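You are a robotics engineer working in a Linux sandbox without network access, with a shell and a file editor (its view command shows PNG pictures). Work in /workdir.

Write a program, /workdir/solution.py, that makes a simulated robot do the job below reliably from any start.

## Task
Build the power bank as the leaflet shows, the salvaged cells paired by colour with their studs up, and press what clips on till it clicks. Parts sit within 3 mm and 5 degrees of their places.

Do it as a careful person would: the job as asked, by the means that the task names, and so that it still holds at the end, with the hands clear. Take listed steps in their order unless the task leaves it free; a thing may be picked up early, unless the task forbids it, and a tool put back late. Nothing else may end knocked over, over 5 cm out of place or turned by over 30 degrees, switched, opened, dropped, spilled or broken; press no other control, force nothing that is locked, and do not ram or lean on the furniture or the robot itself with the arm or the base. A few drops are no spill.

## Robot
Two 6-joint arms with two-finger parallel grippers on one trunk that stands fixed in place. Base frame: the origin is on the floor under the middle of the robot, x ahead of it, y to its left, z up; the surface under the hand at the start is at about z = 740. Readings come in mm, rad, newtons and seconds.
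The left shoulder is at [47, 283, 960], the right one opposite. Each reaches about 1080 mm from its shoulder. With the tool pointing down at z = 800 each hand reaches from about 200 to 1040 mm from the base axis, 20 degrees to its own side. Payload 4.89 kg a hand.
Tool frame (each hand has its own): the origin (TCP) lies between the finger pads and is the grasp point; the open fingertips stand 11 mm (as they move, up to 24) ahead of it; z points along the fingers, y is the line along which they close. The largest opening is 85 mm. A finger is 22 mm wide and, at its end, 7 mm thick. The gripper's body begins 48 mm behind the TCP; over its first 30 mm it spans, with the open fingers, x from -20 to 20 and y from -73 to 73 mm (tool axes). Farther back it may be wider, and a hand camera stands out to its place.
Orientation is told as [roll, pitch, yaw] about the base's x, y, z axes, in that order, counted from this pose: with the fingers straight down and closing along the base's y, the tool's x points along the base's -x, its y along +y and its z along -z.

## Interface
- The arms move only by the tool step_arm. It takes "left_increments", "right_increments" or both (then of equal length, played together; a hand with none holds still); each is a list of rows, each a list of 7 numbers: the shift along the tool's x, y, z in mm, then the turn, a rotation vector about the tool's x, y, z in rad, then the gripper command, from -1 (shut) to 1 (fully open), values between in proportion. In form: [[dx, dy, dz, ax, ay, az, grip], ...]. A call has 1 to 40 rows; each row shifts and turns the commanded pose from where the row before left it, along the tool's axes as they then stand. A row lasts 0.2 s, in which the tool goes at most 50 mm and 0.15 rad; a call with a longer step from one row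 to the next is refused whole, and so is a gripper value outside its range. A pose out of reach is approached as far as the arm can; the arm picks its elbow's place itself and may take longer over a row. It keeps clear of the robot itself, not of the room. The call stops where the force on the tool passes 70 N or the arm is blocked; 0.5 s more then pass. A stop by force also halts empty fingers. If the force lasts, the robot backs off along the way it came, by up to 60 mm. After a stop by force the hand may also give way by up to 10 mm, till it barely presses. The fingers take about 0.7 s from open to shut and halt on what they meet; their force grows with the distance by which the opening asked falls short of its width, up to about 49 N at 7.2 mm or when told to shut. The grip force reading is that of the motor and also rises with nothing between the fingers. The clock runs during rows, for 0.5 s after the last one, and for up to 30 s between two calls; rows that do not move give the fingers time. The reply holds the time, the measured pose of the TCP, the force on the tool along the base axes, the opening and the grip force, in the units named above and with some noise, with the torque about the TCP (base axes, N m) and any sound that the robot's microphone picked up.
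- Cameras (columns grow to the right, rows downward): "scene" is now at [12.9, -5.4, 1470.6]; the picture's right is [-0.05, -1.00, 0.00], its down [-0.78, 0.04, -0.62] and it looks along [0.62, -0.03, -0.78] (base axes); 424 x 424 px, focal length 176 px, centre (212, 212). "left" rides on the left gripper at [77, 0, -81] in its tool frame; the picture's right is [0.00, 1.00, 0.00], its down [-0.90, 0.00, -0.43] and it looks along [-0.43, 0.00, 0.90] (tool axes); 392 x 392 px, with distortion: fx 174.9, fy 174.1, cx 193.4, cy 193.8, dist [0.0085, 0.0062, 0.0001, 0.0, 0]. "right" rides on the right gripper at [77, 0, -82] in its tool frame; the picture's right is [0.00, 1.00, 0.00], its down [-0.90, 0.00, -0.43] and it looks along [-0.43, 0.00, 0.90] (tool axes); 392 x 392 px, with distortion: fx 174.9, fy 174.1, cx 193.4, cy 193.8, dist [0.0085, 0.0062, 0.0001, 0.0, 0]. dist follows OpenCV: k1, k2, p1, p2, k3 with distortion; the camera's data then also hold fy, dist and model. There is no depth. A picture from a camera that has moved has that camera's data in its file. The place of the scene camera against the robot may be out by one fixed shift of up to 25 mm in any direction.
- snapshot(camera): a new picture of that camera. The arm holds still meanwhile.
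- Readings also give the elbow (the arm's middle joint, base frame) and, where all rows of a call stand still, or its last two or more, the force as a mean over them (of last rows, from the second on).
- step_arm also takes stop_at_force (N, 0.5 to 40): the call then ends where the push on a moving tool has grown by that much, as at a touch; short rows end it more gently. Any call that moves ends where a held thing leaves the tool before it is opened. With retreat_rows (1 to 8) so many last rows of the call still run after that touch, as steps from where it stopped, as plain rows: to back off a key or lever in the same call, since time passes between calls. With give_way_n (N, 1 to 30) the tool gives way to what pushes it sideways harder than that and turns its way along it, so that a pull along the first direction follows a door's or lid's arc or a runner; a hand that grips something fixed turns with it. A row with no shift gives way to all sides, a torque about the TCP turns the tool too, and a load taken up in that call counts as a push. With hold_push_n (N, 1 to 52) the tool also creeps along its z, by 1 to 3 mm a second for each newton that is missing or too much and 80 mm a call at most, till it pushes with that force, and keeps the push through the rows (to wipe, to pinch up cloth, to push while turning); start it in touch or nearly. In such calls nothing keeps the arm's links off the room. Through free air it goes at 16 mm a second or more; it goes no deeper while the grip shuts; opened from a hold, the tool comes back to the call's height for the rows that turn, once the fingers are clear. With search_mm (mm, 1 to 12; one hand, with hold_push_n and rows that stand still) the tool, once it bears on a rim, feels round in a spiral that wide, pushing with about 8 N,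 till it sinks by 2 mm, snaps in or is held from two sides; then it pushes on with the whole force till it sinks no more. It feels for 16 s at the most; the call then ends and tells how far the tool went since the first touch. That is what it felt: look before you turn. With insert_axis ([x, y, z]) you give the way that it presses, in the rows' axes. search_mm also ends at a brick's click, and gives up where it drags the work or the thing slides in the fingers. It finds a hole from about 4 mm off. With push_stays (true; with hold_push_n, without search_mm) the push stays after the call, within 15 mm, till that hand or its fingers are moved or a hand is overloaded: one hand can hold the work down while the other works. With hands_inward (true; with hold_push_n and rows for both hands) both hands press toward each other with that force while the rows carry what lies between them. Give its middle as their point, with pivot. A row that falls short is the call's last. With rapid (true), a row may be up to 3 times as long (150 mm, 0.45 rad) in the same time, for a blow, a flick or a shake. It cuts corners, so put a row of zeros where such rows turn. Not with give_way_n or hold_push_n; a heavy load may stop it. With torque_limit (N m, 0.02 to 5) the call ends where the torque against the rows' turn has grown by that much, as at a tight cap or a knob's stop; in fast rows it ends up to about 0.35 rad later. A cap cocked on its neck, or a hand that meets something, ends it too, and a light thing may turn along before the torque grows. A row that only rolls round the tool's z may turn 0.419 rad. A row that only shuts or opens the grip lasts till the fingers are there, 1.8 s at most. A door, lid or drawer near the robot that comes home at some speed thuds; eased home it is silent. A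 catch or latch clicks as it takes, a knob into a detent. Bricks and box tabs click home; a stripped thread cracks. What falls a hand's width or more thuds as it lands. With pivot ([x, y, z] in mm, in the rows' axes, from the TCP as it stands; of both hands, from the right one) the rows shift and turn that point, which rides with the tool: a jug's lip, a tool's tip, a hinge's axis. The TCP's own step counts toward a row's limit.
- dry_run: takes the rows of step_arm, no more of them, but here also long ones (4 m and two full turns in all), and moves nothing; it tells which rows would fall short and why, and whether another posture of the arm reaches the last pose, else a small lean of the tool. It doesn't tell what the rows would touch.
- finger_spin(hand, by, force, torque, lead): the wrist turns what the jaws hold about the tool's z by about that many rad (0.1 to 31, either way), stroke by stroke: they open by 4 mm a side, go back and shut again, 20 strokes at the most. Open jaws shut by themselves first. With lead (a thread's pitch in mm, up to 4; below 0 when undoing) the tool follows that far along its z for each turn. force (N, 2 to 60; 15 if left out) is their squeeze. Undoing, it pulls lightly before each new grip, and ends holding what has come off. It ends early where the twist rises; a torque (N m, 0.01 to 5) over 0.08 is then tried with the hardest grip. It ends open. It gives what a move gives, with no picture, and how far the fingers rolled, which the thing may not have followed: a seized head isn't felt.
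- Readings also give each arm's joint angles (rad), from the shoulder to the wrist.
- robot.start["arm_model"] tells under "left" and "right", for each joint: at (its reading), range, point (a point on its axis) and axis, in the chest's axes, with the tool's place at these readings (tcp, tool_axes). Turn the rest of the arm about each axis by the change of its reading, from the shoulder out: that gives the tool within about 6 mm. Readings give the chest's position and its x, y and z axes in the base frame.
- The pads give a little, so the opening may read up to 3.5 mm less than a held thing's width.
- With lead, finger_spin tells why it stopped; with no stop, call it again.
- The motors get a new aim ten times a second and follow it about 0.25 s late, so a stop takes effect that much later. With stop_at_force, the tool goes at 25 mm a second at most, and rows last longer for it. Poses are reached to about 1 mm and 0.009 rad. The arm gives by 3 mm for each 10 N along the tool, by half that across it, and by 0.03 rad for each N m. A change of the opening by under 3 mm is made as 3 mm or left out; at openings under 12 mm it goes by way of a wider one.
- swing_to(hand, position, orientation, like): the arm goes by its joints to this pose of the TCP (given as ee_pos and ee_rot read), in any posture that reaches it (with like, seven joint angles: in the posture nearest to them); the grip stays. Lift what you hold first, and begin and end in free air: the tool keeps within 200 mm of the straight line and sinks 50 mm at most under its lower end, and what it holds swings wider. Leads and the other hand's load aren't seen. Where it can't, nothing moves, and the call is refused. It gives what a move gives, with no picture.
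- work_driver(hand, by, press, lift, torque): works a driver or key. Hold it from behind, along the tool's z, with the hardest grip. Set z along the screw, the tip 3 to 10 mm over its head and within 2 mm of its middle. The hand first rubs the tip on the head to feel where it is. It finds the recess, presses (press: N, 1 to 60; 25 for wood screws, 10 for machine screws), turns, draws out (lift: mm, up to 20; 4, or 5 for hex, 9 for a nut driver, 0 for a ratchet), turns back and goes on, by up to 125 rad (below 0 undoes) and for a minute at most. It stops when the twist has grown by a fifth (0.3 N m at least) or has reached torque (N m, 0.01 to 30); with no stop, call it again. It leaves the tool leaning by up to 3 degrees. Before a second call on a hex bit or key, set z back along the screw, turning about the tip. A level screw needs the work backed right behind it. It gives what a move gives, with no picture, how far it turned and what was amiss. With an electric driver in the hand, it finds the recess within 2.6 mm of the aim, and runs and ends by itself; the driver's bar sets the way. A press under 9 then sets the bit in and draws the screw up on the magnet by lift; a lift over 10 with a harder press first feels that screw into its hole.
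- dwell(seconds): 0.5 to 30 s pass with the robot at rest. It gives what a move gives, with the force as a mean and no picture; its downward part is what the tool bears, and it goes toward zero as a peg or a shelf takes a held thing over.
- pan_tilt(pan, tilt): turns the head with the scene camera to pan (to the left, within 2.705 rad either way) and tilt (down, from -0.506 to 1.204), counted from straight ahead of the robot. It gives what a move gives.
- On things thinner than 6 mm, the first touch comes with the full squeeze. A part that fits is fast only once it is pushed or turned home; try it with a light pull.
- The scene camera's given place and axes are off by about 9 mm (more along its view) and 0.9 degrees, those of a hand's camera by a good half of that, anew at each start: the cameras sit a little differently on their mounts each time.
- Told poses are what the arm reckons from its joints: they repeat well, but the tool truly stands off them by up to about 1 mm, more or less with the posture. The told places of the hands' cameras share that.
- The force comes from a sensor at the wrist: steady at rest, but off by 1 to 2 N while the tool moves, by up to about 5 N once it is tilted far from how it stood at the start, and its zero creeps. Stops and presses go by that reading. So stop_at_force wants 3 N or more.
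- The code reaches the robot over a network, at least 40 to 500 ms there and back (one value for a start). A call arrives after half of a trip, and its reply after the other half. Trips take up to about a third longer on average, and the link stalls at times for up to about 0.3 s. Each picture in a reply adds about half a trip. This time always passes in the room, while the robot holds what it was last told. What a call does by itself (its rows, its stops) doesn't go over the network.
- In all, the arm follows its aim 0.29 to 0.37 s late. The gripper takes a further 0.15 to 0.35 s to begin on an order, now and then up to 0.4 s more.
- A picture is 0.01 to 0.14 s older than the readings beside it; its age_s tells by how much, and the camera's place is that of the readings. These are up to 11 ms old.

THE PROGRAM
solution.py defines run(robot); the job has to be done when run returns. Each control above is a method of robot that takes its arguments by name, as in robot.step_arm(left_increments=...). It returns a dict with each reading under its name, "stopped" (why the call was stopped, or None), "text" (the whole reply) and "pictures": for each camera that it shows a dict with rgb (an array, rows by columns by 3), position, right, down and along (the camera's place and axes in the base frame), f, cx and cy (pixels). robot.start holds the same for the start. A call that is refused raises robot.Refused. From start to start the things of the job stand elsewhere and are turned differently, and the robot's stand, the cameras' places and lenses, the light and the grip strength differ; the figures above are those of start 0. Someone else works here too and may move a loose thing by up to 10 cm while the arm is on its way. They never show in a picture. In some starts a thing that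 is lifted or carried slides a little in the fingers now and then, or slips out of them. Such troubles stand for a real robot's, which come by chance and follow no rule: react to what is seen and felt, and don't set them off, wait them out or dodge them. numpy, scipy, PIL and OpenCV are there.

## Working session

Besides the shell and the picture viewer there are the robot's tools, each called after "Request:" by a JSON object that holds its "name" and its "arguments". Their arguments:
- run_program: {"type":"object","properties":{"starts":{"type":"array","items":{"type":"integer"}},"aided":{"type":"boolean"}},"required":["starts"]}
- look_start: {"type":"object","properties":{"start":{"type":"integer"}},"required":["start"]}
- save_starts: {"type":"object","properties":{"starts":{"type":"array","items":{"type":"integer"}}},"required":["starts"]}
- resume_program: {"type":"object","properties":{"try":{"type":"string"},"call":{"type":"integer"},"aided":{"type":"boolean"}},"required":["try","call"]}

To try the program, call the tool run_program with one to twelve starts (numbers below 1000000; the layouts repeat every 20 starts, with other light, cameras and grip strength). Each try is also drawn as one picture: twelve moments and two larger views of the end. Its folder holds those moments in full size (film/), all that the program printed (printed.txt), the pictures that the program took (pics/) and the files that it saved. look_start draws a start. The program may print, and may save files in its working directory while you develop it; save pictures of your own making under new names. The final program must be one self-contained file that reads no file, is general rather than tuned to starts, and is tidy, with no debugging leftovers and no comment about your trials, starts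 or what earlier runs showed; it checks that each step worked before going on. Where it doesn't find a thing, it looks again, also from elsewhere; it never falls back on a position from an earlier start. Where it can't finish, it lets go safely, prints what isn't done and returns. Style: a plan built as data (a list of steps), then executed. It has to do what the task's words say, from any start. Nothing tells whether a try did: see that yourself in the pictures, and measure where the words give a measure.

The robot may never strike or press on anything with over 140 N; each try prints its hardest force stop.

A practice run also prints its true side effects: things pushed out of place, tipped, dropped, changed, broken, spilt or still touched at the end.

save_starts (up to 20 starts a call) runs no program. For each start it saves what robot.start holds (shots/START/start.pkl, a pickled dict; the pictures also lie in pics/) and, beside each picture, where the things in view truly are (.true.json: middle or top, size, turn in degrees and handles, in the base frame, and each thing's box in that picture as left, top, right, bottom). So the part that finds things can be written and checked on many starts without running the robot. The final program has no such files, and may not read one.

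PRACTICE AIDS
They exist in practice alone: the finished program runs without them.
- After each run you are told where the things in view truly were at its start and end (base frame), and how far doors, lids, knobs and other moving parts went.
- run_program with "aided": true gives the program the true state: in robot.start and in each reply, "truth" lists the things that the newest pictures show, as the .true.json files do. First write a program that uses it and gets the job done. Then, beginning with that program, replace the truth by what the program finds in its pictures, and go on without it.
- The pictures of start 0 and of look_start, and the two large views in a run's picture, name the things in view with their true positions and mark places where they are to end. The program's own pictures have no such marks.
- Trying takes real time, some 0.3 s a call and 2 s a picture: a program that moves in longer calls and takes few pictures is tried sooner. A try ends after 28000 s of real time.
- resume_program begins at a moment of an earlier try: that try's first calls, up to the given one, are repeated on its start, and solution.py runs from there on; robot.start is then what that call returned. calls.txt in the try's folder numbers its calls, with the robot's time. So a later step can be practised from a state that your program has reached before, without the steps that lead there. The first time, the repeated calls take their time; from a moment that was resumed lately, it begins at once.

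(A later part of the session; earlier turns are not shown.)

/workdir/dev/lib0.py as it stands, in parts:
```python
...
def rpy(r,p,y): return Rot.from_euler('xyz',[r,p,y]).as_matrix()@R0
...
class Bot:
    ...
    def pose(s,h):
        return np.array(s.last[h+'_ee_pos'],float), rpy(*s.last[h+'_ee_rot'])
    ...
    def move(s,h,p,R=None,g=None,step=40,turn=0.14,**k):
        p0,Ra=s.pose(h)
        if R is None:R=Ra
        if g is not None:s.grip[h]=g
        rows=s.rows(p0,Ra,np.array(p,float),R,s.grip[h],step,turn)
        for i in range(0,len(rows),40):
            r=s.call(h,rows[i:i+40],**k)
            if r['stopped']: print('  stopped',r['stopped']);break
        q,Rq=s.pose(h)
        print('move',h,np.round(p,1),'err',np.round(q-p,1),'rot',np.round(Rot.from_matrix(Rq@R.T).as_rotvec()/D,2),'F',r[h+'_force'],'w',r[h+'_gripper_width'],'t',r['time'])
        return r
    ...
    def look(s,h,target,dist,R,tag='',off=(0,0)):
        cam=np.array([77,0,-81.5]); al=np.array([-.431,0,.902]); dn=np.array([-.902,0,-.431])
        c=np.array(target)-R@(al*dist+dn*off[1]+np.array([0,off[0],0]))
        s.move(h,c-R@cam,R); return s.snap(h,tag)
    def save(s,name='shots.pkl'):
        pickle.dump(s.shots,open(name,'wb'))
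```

Request:
{"name": "run_program", "arguments": {"starts": [0], "aided": true}}

```text
start 0: the program ran to its end; ended at 37 s after 28 calls; force stops 0; side effects: none; picture: runs/003_start0/film.png
truly, at the start (base frame, mm): green round cell middle [577.0, 244.0, 778.0], turned -47.0 degrees; green round cell middle [669.0, 119.0, 778.0], turned -23.0 degrees; pink round cell middle [600.0, 283.0, 778.0], turned -109.0 degrees; pink round cell middle [559.0, 160.0, 778.0], turned -90.0 degrees; blue round cell middle [672.0, 259.0, 778.0], turned -100.0 degrees; blue round cell middle [630.0, 192.0, 778.0], turned 39.0 degrees; white contact plate middle [764.0, 276.0, 751.0], turned -118.0 degrees; blue power board middle [640.0, -108.0, 755.0], turned -158.0 degrees; red fuse link middle [423.0, 119.0, 744.0], turned -153.0 degrees; orange power bank cover middle [666.0, -279.0, 775.0], turned -14.0 degrees; charge display middle [760.0, -99.0, 750.0], turned -19.0 degrees; green power button middle [768.0, 192.0, 751.0], turned 176.0 degrees; white torch lens middle [791.0, -45.0, 753.0], turned -24.0 degrees; black carrying handle middle [552.0, -186.0, 752.0], turned 27.0 degrees; power bank base middle [649.0, 0.0, 757.0], turned -90.0 degrees; beige work board middle [759.0, 0.0, 747.0], turned -90.0 degrees
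truly, at the end (base frame, mm): green round cell middle [577.0, 244.0, 778.0], turned -47.0 degrees; green round cell middle [669.0, 119.0, 778.0], turned -23.0 degrees; pink round cell middle [600.0, 283.0, 778.0], turned -109.0 degrees; pink round cell middle [559.0, 160.0, 778.0], turned -90.0 degrees; blue round cell middle [672.0, 259.0, 778.0], turned -100.0 degrees; blue round cell middle [630.0, 192.0, 778.0], turned 39.0 degrees; white contact plate middle [764.0, 276.0, 751.0], turned -118.0 degrees; blue power board middle [640.0, -108.0, 755.0], turned -158.0 degrees; red fuse link middle [423.0, 119.0, 744.0], turned -153.0 degrees; orange power bank cover middle [666.0, -279.0, 775.0], turned -14.0 degrees; charge display middle [760.0, -99.0, 750.0], turned -19.0 degrees; green power button middle [768.0, 192.0, 751.0], turned 176.0 degrees; white torch lens middle [791.0, -45.0, 753.0], turned -24.0 degrees; black carrying handle middle [552.0, -186.0, 752.0], turned 27.0 degrees; beige work board middle [759.0, 0.0, 747.0], turned -90.0 degrees; leaflet middle [918.0, 0.0, 879.0], turned -90.0 degrees
 about the tool's z of: [2.618, -3.316]
chest position: [0.0, 0.0, 960.0]
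chest axes: [[1.0, 0.0001, 0.0], [-0.0001, 1.0, 0.0], [0.0, 0.0, 1.0]]
head pan, tilt: [-0.054, 0.899]
[]
[[-0.5        0.         0.8660254]
 [ 0.         1.         0.       ]
 [-0.8660254  0.        -0.5      ]]
move right [ 650 -100 1000] err [-0.4  0.  -0.2] rot [-0.    0.41  0.17] F [-3.4, 2.5, 2.4] w 85.2 t 4.6
time: 4.6
left_ee_pos: [449.8, 399.8, 1049.6]
left_ee_rot: [0.0, 0.0, -0.002]
left_force: [-0.1, -0.4, -0.2]
left_moment: [0.1, -0.02, 0.0]
left_gripper_width: 85.2
left_finger_force: 0.1
left_joint angles: [-0.298, -0.281, 0.0, 2.049, 1.768, 1.571, -0.3]
left_elbow: [-51.0, 379.1, 1368.1]
right_ee_pos: [649.6, -100.0, 999.8]
right_ee_rot: [0.0, -1.04, 0.003]
right_force: [-3.4, 2.5, 2.4]
right_moment: [-0.26, 0.02, -0.21]
right_gripper_width: 85.2
right_finger_force: 0.0
right_joint angles: [0.426, 0.438, 0.0, 2.032, 3.468, 1.932, 0.223]
right_elbow: [220.8, -339.0, 1344.9]
right joints allow a turn about the tool's z of: [2.793, -3.142]
chest position: [0.1, 0.1, 960.0]
chest axes: [[1.0, 0.0, -0.0001], [0.0, 1.0, -0.0001], [0.0001, 0.0001, 1.0]]
head pan, tilt: [-0.054, 0.899]
move right [ 841.6 -150.  1018.7] err [ 0.4 -0.2  1.7] rot [ 0.14 -0.28 -0.15] F [-3.2, 2.6, 2.2] w 85.2 t 7.2
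move right [ 841.6  -50.  1018.7] err [-0.7  0.2 -0.9] rot [-0.28 -0.22 -0.1 ] F [-2.2, 1.8, 1.6] w 85.2 t 9.4
move right [ 841.6   50.  1018.7] err [ 0.2 -0.2  0.3] rot [ 0.26 -0.22  0.05] F [-2.7, 2.8, 2.4] w 85.2 t 12.5
move right [ 841.6  150.  1018.7] err [-0.3 -0.8 -0.4] rot [-0.32  0.3  -0.26] F [-3.3, 1.4, 2.6] w 85.2 t 14.7
move right [ 812.6 -150.   938.7] err [ 2.2  0.2 -0.6] rot [ 0.4  -0.1   0.29] F [-2.7, 3.2, 2.9] w 85.2 t 18.3
move right [812.6 -50.  938.7] err [-0.3 -0.3 -0.3] rot [-0.26  0.01 -0.22] F [-3.4, 2.5, 2.6] w 85.2 t 20.5
move right [812.6  50.  938.7] err [-0.8 -0.2  0.1] rot [0.09 0.24 0.09] F [-2.6, 2.2, 2.2] w 85.2 t 22.8
move right [812.6 150.  938.7] err [-0.4  0.5 -0.2] rot [ 0.11 -0.22  0.08] F [-3.3, 2.7, 2.6] w 85.2 t 25.1
move right [ 786.6 -150.   863.7] err [0.5 0.4 0.7] rot [-0.26  0.12  0.24] F [-3.1, 3.2, 2.0] w 85.2 t 29.3
move right [786.6 -50.  863.7] err [0.5 0.2 0.1] rot [ 0.09  0.13 -0.37] F [-3.2, 2.2, 2.8] w 85.2 t 31.7
move right [786.6  50.  863.7] err [-0.9  0.   0. ] rot [ 0.14 -0.28  0.13] F [-2.4, 2.5, 2.5] w 85.2 t 33.9
move right [786.6 150.  863.7] err [-0.1 -0.4  0.2] rot [-0.26  0.01  0.07] F [-3.2, 2.2, 3.0] w 85.2 t 36.1
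```

```bash
cd /workdir; ls runs/003_start0 runs/003_start0/pics | head -60; head -c 1500 runs/003_start0/printed.txt; cat > mont.py <<'E'
import sys,cv2,numpy as np
# mont.py out cols scale rot files...
out,cols,s,rot=sys.argv[1],int(sys.argv[2]),float(sys.argv[3]),sys.argv[4]
crop=None
fs=sys.argv[5:]
if fs[0].startswith('c='): crop=list(map(int,fs[0][2:].split(','))); fs=fs[1:]
ims=[]
for f in fs:
    im=cv2.imread(f)
    if crop: im=im[crop[1]:crop[3],crop[0]:crop[2]]
    if rot=='r': im=im[::-1,::-1]
    im=cv2.resize(im,None,fx=s,fy=s,interpolation=cv2.INTER_CUBIC if s>1 else cv2.INTER_AREA)
    cv2.putText(im,f.split('/')[-1][:-4],(2,12),0,0.45,(0,255,255),1)
    ims.append(im)
h=max(i.shape[0] for i in ims);w=max(i.shape[1] for i in ims)
rows=(len(ims)+cols-1)//cols
M=np.zeros((rows*h,cols*w,3),np.uint8)
for k,i in enumerate(ims): M[k//cols*h:k//cols*h+i.shape[0],k%cols*w:k%cols*w+i.shape[1]]=i
cv2.imwrite(out,M)
E
python3 mont.py v/a.png 4 1 r $(ls runs/003_start0/pics/*right.png | tail -12)
```

```text
runs/003_start0:
calls.txt
film
film.png
pics
printed.txt
shots.pkl
solution.py

runs/003_start0/pics:
000_left.json
000_left.png
000_right.json
000_right.png
000_scene.json
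000_scene.png
003_right.json
003_right.png
006_right.json
006_right.png
008_right.json
008_right.png
011_right.json
011_right.png
013_right.json
013_right.png
016_right.json
016_right.png
018_right.json
018_right.png
020_right.json
020_right.png
023_right.json
023_right.png
025_right.json
025_right.png
028_right.json
028_right.png
030_right.json
030_right.png
032_right.json
032_right.png
033_scene.json
033_scene.png
{'stopped': None, 'time': 0.0, 'left_ee_pos': [506.0, 241.4, 1048.4], 'left_ee_rot': [0.0, 0.0, -0.002], 'left_force': [0.0, 0.0, 0.0], 'left_moment': [0.0, 0.0, 0.0], 'left_gripper_width': 85.2, 'left_finger_force': 0.1, 'left_joint angles': [0.098, -0.045, 0.0, 1.859, 1.815, 1.571, 0.096], 'left_elbow': [40.2, 414.9, 1385.1], 'right_ee_pos': [594.6, -140.6, 1026.8], 'right_ee_rot': [0.0, 0.0, 0.0], 'right_force': [0.0, 0.0, 0.0], 'right_moment': [0.0, 0.0, 0.0], 'right_gripper_width': 85.2, 'right_finger_force': 0.1, 'right_joint angles': [0.258, 0.262, 0.0, 1.573, 1.833, 1.571, 0.258], 'right_elbow': [164.1, -384.9, 1371.1], 'chest position': [0.0, 0.0, 960.0], 'chest axes': [[1.0, 0.0, 0.0], [0.0, 1.0, 0.0], [0.0, 0.0, 1.0]], 'head pan, tilt': [-0.054, 0.899], 'truth': [{'name': 'green round cell', 'centre': [577.0, 244.0, 778.0], 'size': [18.0, 18.0, 65.0], 'yaw': -47.0, 'tilt': 0, 'foot_top_z': [746.0, 811.0]}, {'name': 'green round cell', 'centre': [669.0, 119.0, 778.0], 'size': [18.0, 18.0, 65.0], 'yaw': -23.0, 'tilt': 0, 'foot_top_z': [746.0, 811.0]}, {'name': 'pink round cell', 'centre': [600.0, 283.0, 778.0], 'size': [18.0, 18.0, 65.0], 'yaw': -109.0, 'tilt': 0, 'foot_top_z': [746.0, 811.0]}, {'name': 'pink round cell', 'centre': [559.0, 160.0, 778.0], 'size': [18.0, 18.0, 65.0], 'yaw': -90.0, 'tilt': 0, 'foot_top_z': [746.0, 811.0]}, {'name': 'blue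 round cell', 'centre': [672.0, 259.0, 778.0], 'size': [18.0, 18.0, 65.0], 'yaw': -100.0, 'tilt': 0, 'foot_top_z': [74
```

View /workdir/v/a.png

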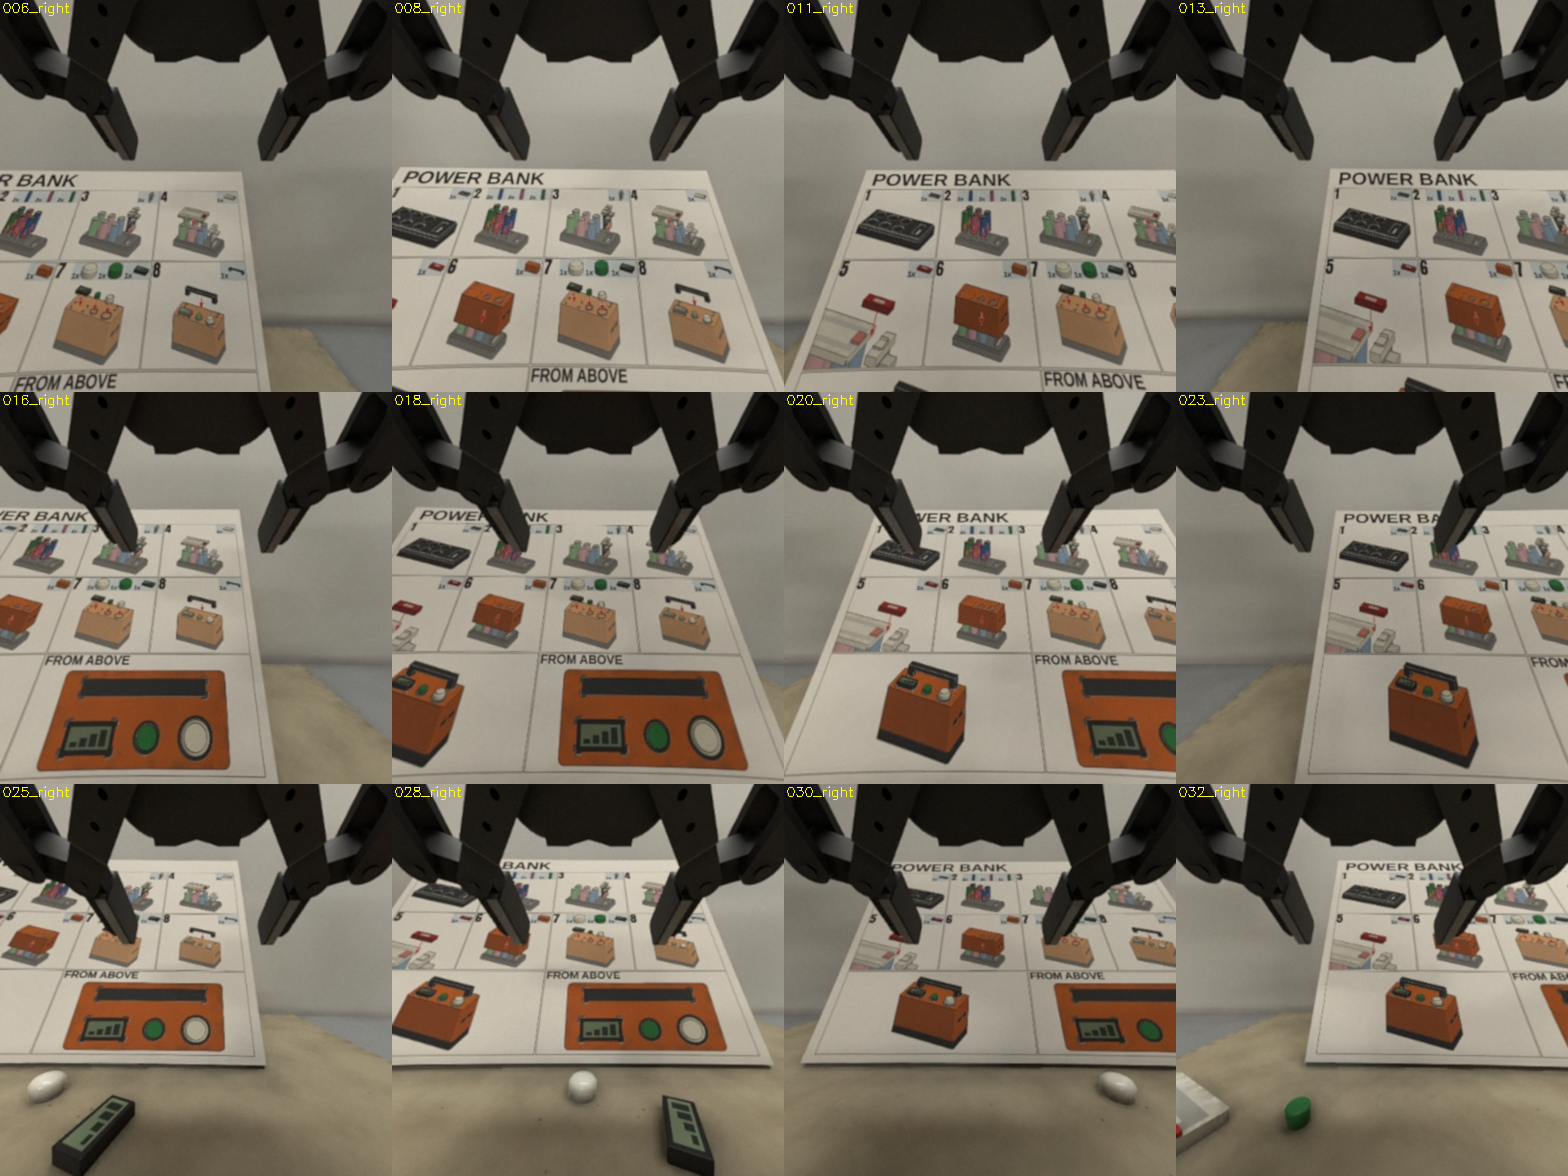

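```bash
cd /workdir; cat > dev/e1.py <<'E'
def run(robot):
    b=Bot(robot)
    b.move('left',[450,450,1050])
    R=rpy(0,-32*D,0)
    b.move('right',[700,-100,1050],R)
    for z in (945,870,795):
        x=822+(z-746)*192/265
        for y in (-150,-50,50,150):
            b.look('right',[x,y,z],140,R,off=(0,-10))
        b.move('right',b.pose('right')[0]+[-40,0,20])
    b.save()
E
cat dev/lib0.py dev/e1.py > solution.py
```

```text
(no output)
```

Request:
{"name": "run_program", "arguments": {"starts": [0], "aided": true}}

```text
start 0: the program ran to its end; ended at 37 s after 29 calls; force stops 0; side effects: none; picture: runs/004_start0/film.png
truly, at the start (base frame, mm): green round cell middle [577.0, 244.0, 778.0], turned -47.0 degrees; green round cell middle [669.0, 119.0, 778.0], turned -23.0 degrees; pink round cell middle [600.0, 283.0, 778.0], turned -109.0 degrees; pink round cell middle [559.0, 160.0, 778.0], turned -90.0 degrees; blue round cell middle [672.0, 259.0, 778.0], turned -100.0 degrees; blue round cell middle [630.0, 192.0, 778.0], turned 39.0 degrees; white contact plate middle [764.0, 276.0, 751.0], turned -118.0 degrees; blue power board middle [640.0, -108.0, 755.0], turned -158.0 degrees; red fuse link middle [423.0, 119.0, 744.0], turned -153.0 degrees; orange power bank cover middle [666.0, -279.0, 775.0], turned -14.0 degrees; charge display middle [760.0, -99.0, 750.0], turned -19.0 degrees; green power button middle [768.0, 192.0, 751.0], turned 176.0 degrees; white torch lens middle [791.0, -45.0, 753.0], turned -24.0 degrees; black carrying handle middle [552.0, -186.0, 752.0], turned 27.0 degrees; power bank base middle [649.0, 0.0, 757.0], turned -90.0 degrees; beige work board middle [759.0, 0.0, 747.0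], turned -90.0 degrees
truly, at the end (base frame, mm): green round cell middle [577.0, 244.0, 778.0], turned -47.0 degrees; green round cell middle [669.0, 119.0, 778.0], turned -23.0 degrees; pink round cell middle [600.0, 283.0, 778.0], turned -109.0 degrees; pink round cell middle [559.0, 160.0, 778.0], turned -90.0 degrees; blue round cell middle [672.0, 259.0, 778.0], turned -100.0 degrees; blue round cell middle [630.0, 192.0, 778.0], turned 39.0 degrees; white contact plate middle [764.0, 276.0, 751.0], turned -118.0 degrees; blue power board middle [640.0, -108.0, 755.0], turned -158.0 degrees; red fuse link middle [423.0, 119.0, 744.0], turned -153.0 degrees; orange power bank cover middle [666.0, -279.0, 775.0], turned -14.0 degrees; charge display middle [760.0, -99.0, 750.0], turned -19.0 degrees; green power button middle [768.0, 192.0, 751.0], turned 176.0 degrees; white torch lens middle [791.0, -45.0, 753.0], turned -24.0 degrees; black carrying handle middle [552.0, -186.0, 752.0], turned 27.0 degrees; leaflet middle [929.0, -1.0, 879.0], turned -87.0 degrees; beige work board middle [759.0, 0.0, 747.0], turned -90.0 degrees
move left [ 450  450 1050] err [-0.2 -0.4 -0.2] rot [-0.17 -0.11 -0.  ] F [0.2, -0.4, -0.4] w 85.2 t 2.1
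move right [ 700 -100 1050] err [-0.6 -0.4 -0.1] rot [0.1  0.32 0.06] F [-1.1, 1.8, 1.2] w 85.2 t 4.0
move right [ 961.9 -150.  1000.2] err [0.5 0.  3.2] rot [ 0.   -0.09  0.  ] F [-2.3, 2.5, 4.1] w 85.2 t 6.4
move right [ 961.9  -50.  1000.2] err [-0.2  0.3 -0.7] rot [ 0.1  -0.09  0.06] F [-2.7, -0.4, 2.2] w 85.2 t 8.6
move right [ 961.9   50.  1000.2] err [ -0.2 -27.   -1.1] rot [ 0.19 -0.2   0.12] F [-2.4, 0.1, 2.2] w 85.6 t 10.9
move right [ 961.9  150.  1000.2] err [  -1.6 -124.    -1.5] rot [ 0.19 -0.31  0.12] F [-2.8, 0.1, 2.3] w 85.2 t 12.7
move right [ 920.3   26.  1018.7] err [ 0.  -0.2 -0.9] rot [-0.1  -0.4  -0.06] F [-1.5, 1.0, 1.2] w 85.2 t 14.7
move right [ 907.6 -150.   925.2] err [-0.6 -0.1  1.3] rot [ 0.1  -0.2   0.06] F [-1.8, 1.4, 1.1] w 85.2 t 16.7
move right [907.6 -50.  925.2] err [-0.   0.4 -1.1] rot [-0.1   0.54 -0.06] F [-1.6, 1.4, 0.9] w 85.2 t 18.9
move right [907.6  50.  925.2] err [-0.3  0.1  0.4] rot [-0.15  0.09 -0.21] F [-1.4, 1.2, 1.4] w 85.2 t 21.1
move right [907.6 150.  925.2] err [ -0.7 -17.7  -0. ] rot [-0.1  -0.32  0.34] F [-1.8, 1.4, 0.7] w 85.2 t 23.7
move right [866.9 132.3 945.2] err [-0.2  0.2 -0.9] rot [ 0.   -0.11 -0.  ] F [-0.9, 0.9, 1.1] w 85.2 t 25.7
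move right [ 853.3 -150.   850.2] err [-1.2  0.2 -0.5] rot [ 0.1  -0.03 -0.05] F [-1.7, 2.5, 0.5] w 85.2 t 28.3
move right [853.3 -50.  850.2] err [ 0.6  0.  -0.1] rot [-0.1   0.09 -0.18] F [-1.1, 1.7, 2.0] w 85.2 t 30.5
move right [853.3  50.  850.2] err [-0.6  0.1  0.7] rot [-0.1   0.09 -0.18] F [-1.8, 1.5, 1.6] w 85.2 t 32.8
move right [853.3 150.  850.2] err [-0.6  0.   0.8] rot [ 0.24 -0.2   0.27] F [-1.6, 1.6, 0.9] w 85.2 t 35.0
move right [812.7 150.  871. ] err [ 0.6 -0.7 -0.5] rot [ 0.1  -0.11  0.06] F [-1.4, 1.5, 1.2] w 85.2 t 37.0
```

```bash
cd /workdir; f=($(ls runs/004_start0/pics/*right.png | tail -12)); echo ${f[@]}; python3 mont.py v/a.png 2 2.6 r c=50,40,340,240 ${f[2]} ${f[1]} ${f[0]} ${f[7]} ${f[6]} ${f[5]}
```

```text
runs/004_start0/pics/005_right.png runs/004_start0/pics/007_right.png runs/004_start0/pics/009_right.png runs/004_start0/pics/012_right.png runs/004_start0/pics/015_right.png runs/004_start0/pics/018_right.png runs/004_start0/pics/020_right.png runs/004_start0/pics/022_right.png runs/004_start0/pics/026_right.png runs/004_start0/pics/029_right.png runs/004_start0/pics/031_right.png runs/004_start0/pics/033_right.png
```

View /workdir/v/a.png

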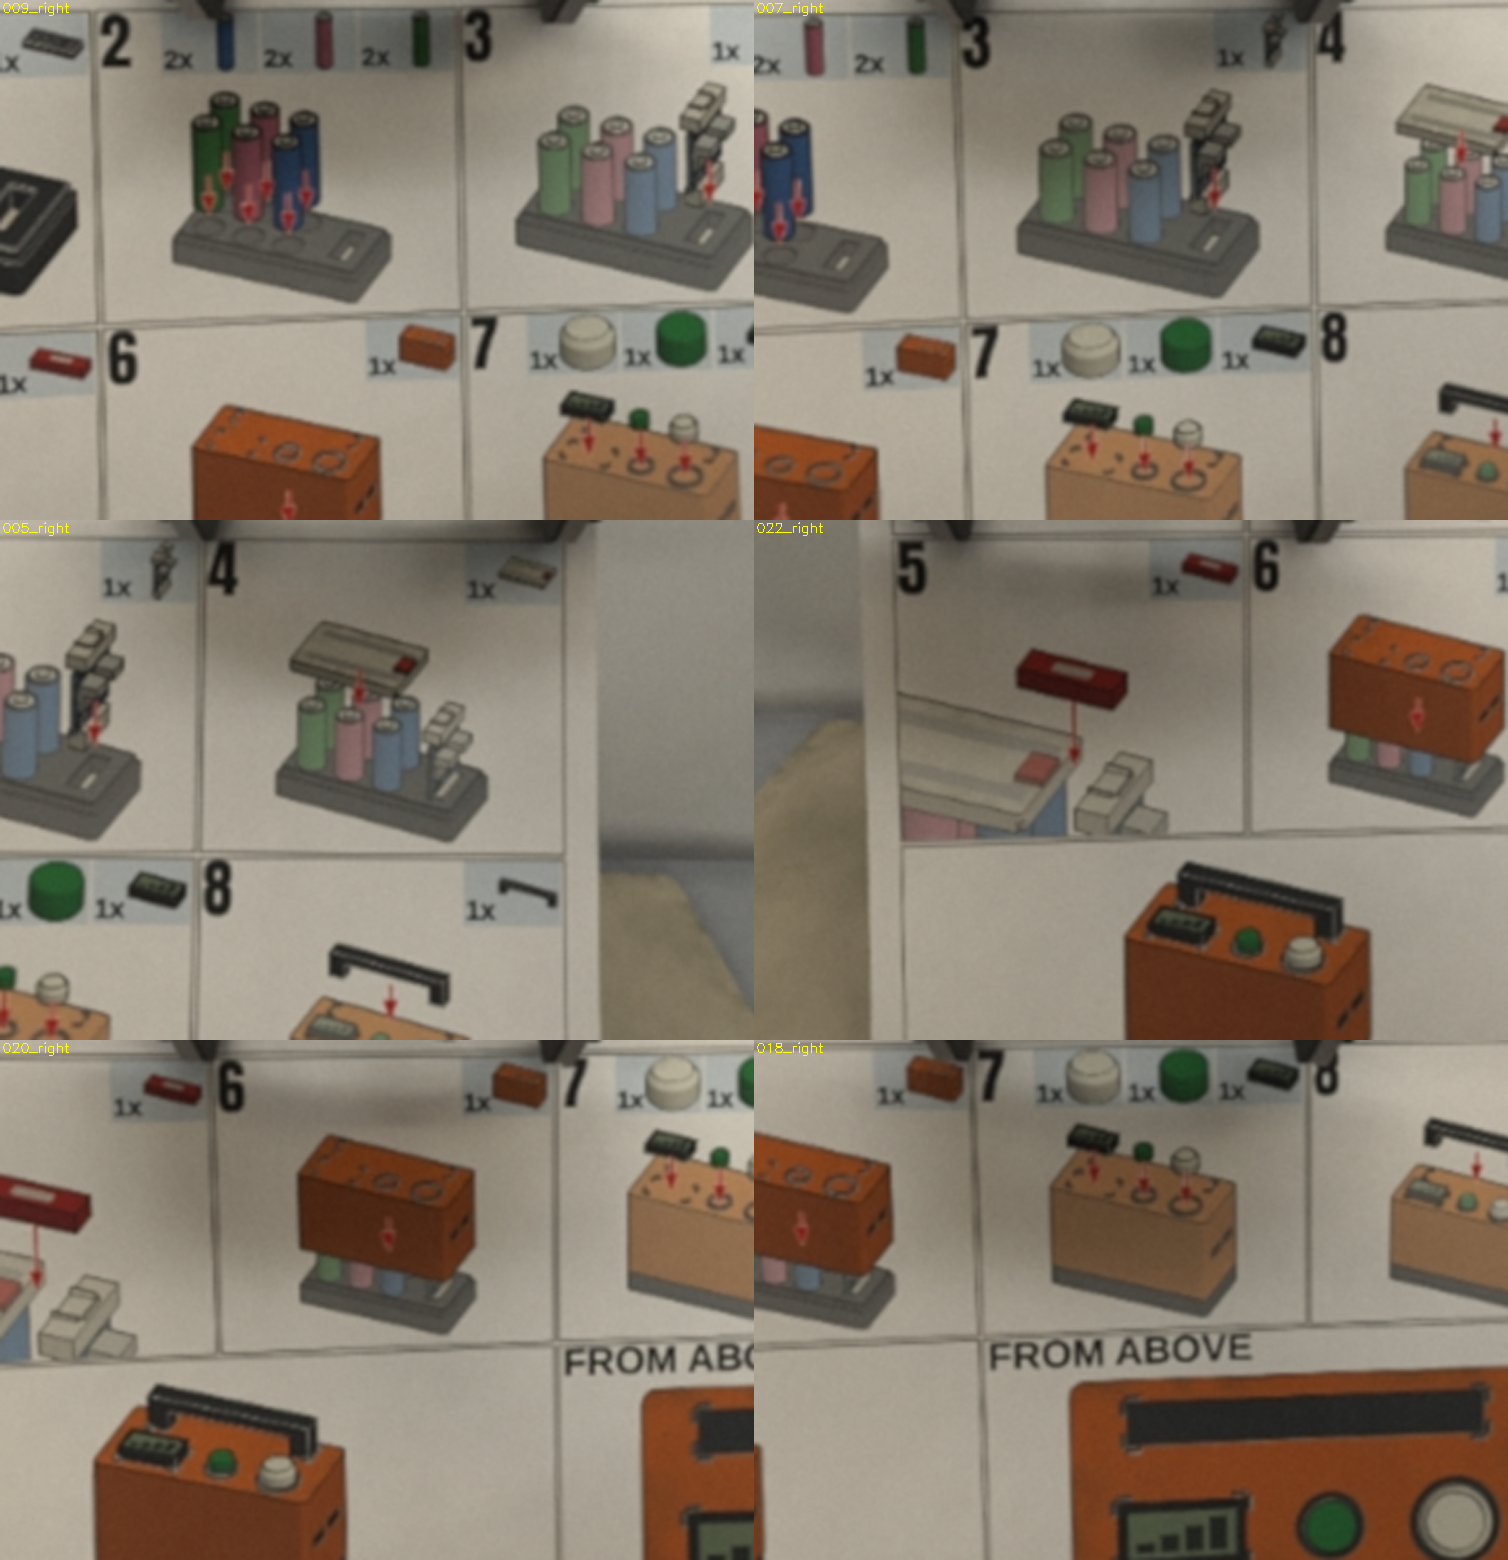

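```bash
cd /workdir; python3 mont.py v/a.png 5 1.6 n c=110,105,310,265 $(for s in $(seq 0 19); do echo shots/$s/pics/000_scene.png; done)
cat >> dev/lib0.py <<'E'
def T(b,name):
    return [t for t in b.truth if name in t['name']]
E
cat > dev/e1.py <<'E'
def run(robot):
    b=Bot(robot)
    b.move('left',[450,450,1050])
    def views(h,name,yaws,dist=150,pitch=15,z=None):
        c=np.array(T(b,name)[0]['centre'],float)
        for y in yaws:
            R=rpy(0,pitch*D,y*D)
            b.look(h,c+[0,0,z or 0],dist,R,tag=name,off=(0,-20))
    views('right','base',[0,90,-90],150)
    views('right','power board',[22,-68,112],140)
    views('right','power board',[22],140,-20)
    views('right','display',[0],135)
    views('right','lens',[0],135,0)
    b.move('right',[600,-200,950],rpy(0,0,0))
    views('right','handle',[27,117,-63],150)
    b.move('right',[600,-200,950],rpy(0,0,0))
    views('right','cover',[76,-14,-104],200,-30)
    b.move('right',[500,-350,1000],rpy(0,0,0))
    b.move('left',[600,250,1000],rpy(0,0,0))
    views('left','plate',[0,-60],150)
    views('left','button',[0],150,0)
    b.move('left',[600,250,1000],rpy(0,0,0))
    views('left','pink',[0],140,15,30)
    b.move('left',[450,150,950],rpy(0,0,0))
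    views('left','fuse',[27,-63],135,0)
    b.save()
E
sed -i "s/^        print('move'/        if np.abs(q-p).max()>3: print('move'/" dev/lib0.py
cat dev/lib0.py dev/e1.py > solution.py
```

```text
(no output)
```

View /workdir/v/a.png

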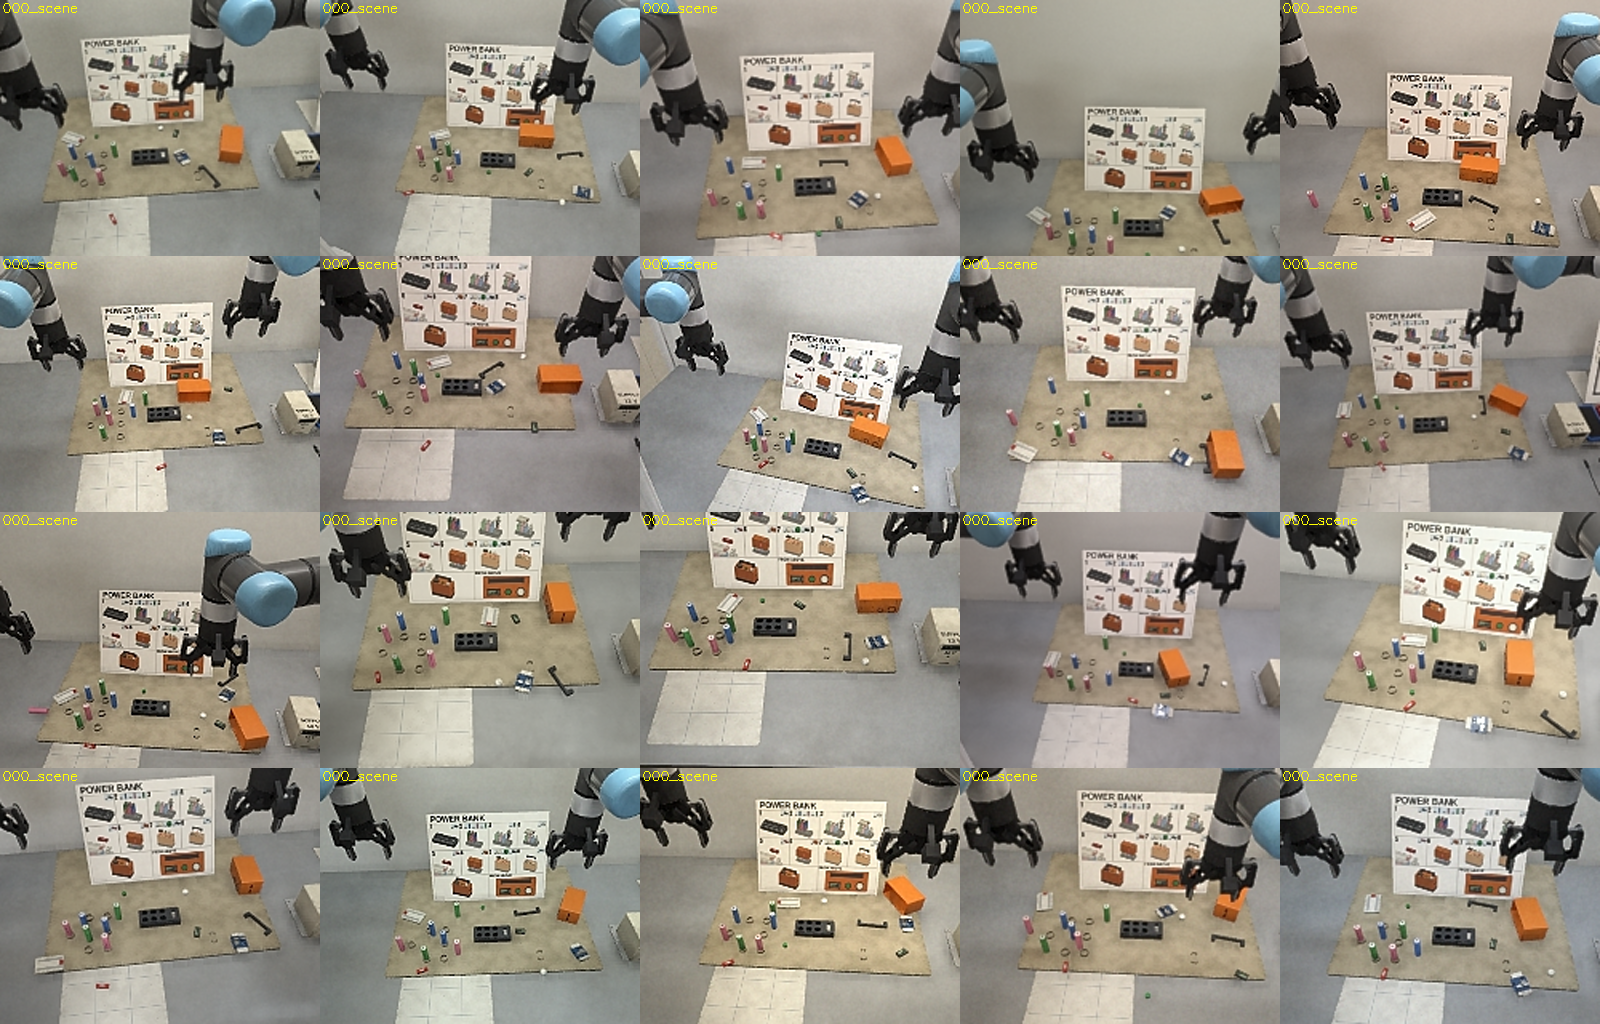

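Request:
{"name": "run_program", "arguments": {"starts": [0], "aided": true}}

```text
start 0: the program ran to its end; ended at 98 s after 49 calls; force stops 0; side effects: none; picture: runs/005_start0/film.png
truly, at the start (base frame, mm): green round cell middle [577.0, 244.0, 778.0], turned -47.0 degrees; green round cell middle [669.0, 119.0, 778.0], turned -23.0 degrees; pink round cell middle [600.0, 283.0, 778.0], turned -109.0 degrees; pink round cell middle [559.0, 160.0, 778.0], turned -90.0 degrees; blue round cell middle [672.0, 259.0, 778.0], turned -100.0 degrees; blue round cell middle [630.0, 192.0, 778.0], turned 39.0 degrees; white contact plate middle [764.0, 276.0, 751.0], turned -118.0 degrees; blue power board middle [640.0, -108.0, 755.0], turned -158.0 degrees; red fuse link middle [423.0, 119.0, 744.0], turned -153.0 degrees; orange power bank cover middle [666.0, -279.0, 775.0], turned -14.0 degrees; charge display middle [760.0, -99.0, 750.0], turned -19.0 degrees; green power button middle [768.0, 192.0, 751.0], turned 176.0 degrees; white torch lens middle [791.0, -45.0, 753.0], turned -24.0 degrees; black carrying handle middle [552.0, -186.0, 752.0], turned 27.0 degrees; power bank base middle [649.0, 0.0, 757.0], turned -90.0 degrees; beige work board middle [759.0, 0.0, 747.0], turned -90.0 degrees
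truly, at the end (base frame, mm): pink round cell middle [559.0, 160.0, 778.0], turned -90.0 degrees; white contact plate middle [764.0, 276.0, 751.0], turned -118.0 degrees; blue power board middle [640.0, -108.0, 755.0], turned -158.0 degrees; red fuse link middle [423.0, 119.0, 744.0], turned -153.0 degrees; orange power bank cover middle [666.0, -279.0, 775.0], turned -14.0 degrees; charge display middle [760.0, -99.0, 750.0], turned -19.0 degrees; white torch lens middle [791.0, -45.0, 753.0], turned -24.0 degrees; black carrying handle middle [552.0, -186.0, 752.0], turned 27.0 degrees; power bank base middle [649.0, 0.0, 757.0], turned -90.0 degrees; black barrel plug middle [458.0, -504.0, 745.0], turned -90.0 degrees; black barrel plug middle [458.0, -556.0, 745.0], turned -90.0 degrees; beige work board middle [759.0, 0.0, 747.0], turned -90.0 degrees; black lead middle [352.0, -530.0, 742.0]; blue slim plug middle [457.0, -620.0, 744.0], turned -90.0 degrees; blue wide plug middle [458.0, -672.0, 744.0], turned -90.0 degrees; blue lead middle [352.0, -646.0, 742.0]
```

```bash
cd /workdir; f=($(ls runs/005_start0/pics/*{right,left}.png | sort | tail -n +3)); echo ${#f[@]}; python3 mont.py v/a.png 3 2.6 n c=95,80,295,240 ${f[@]:0:12};  python3 mont.py v/b.png 3 2.6 n c=95,80,295,240 ${f[@]:12:9}
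```

```text
21
```

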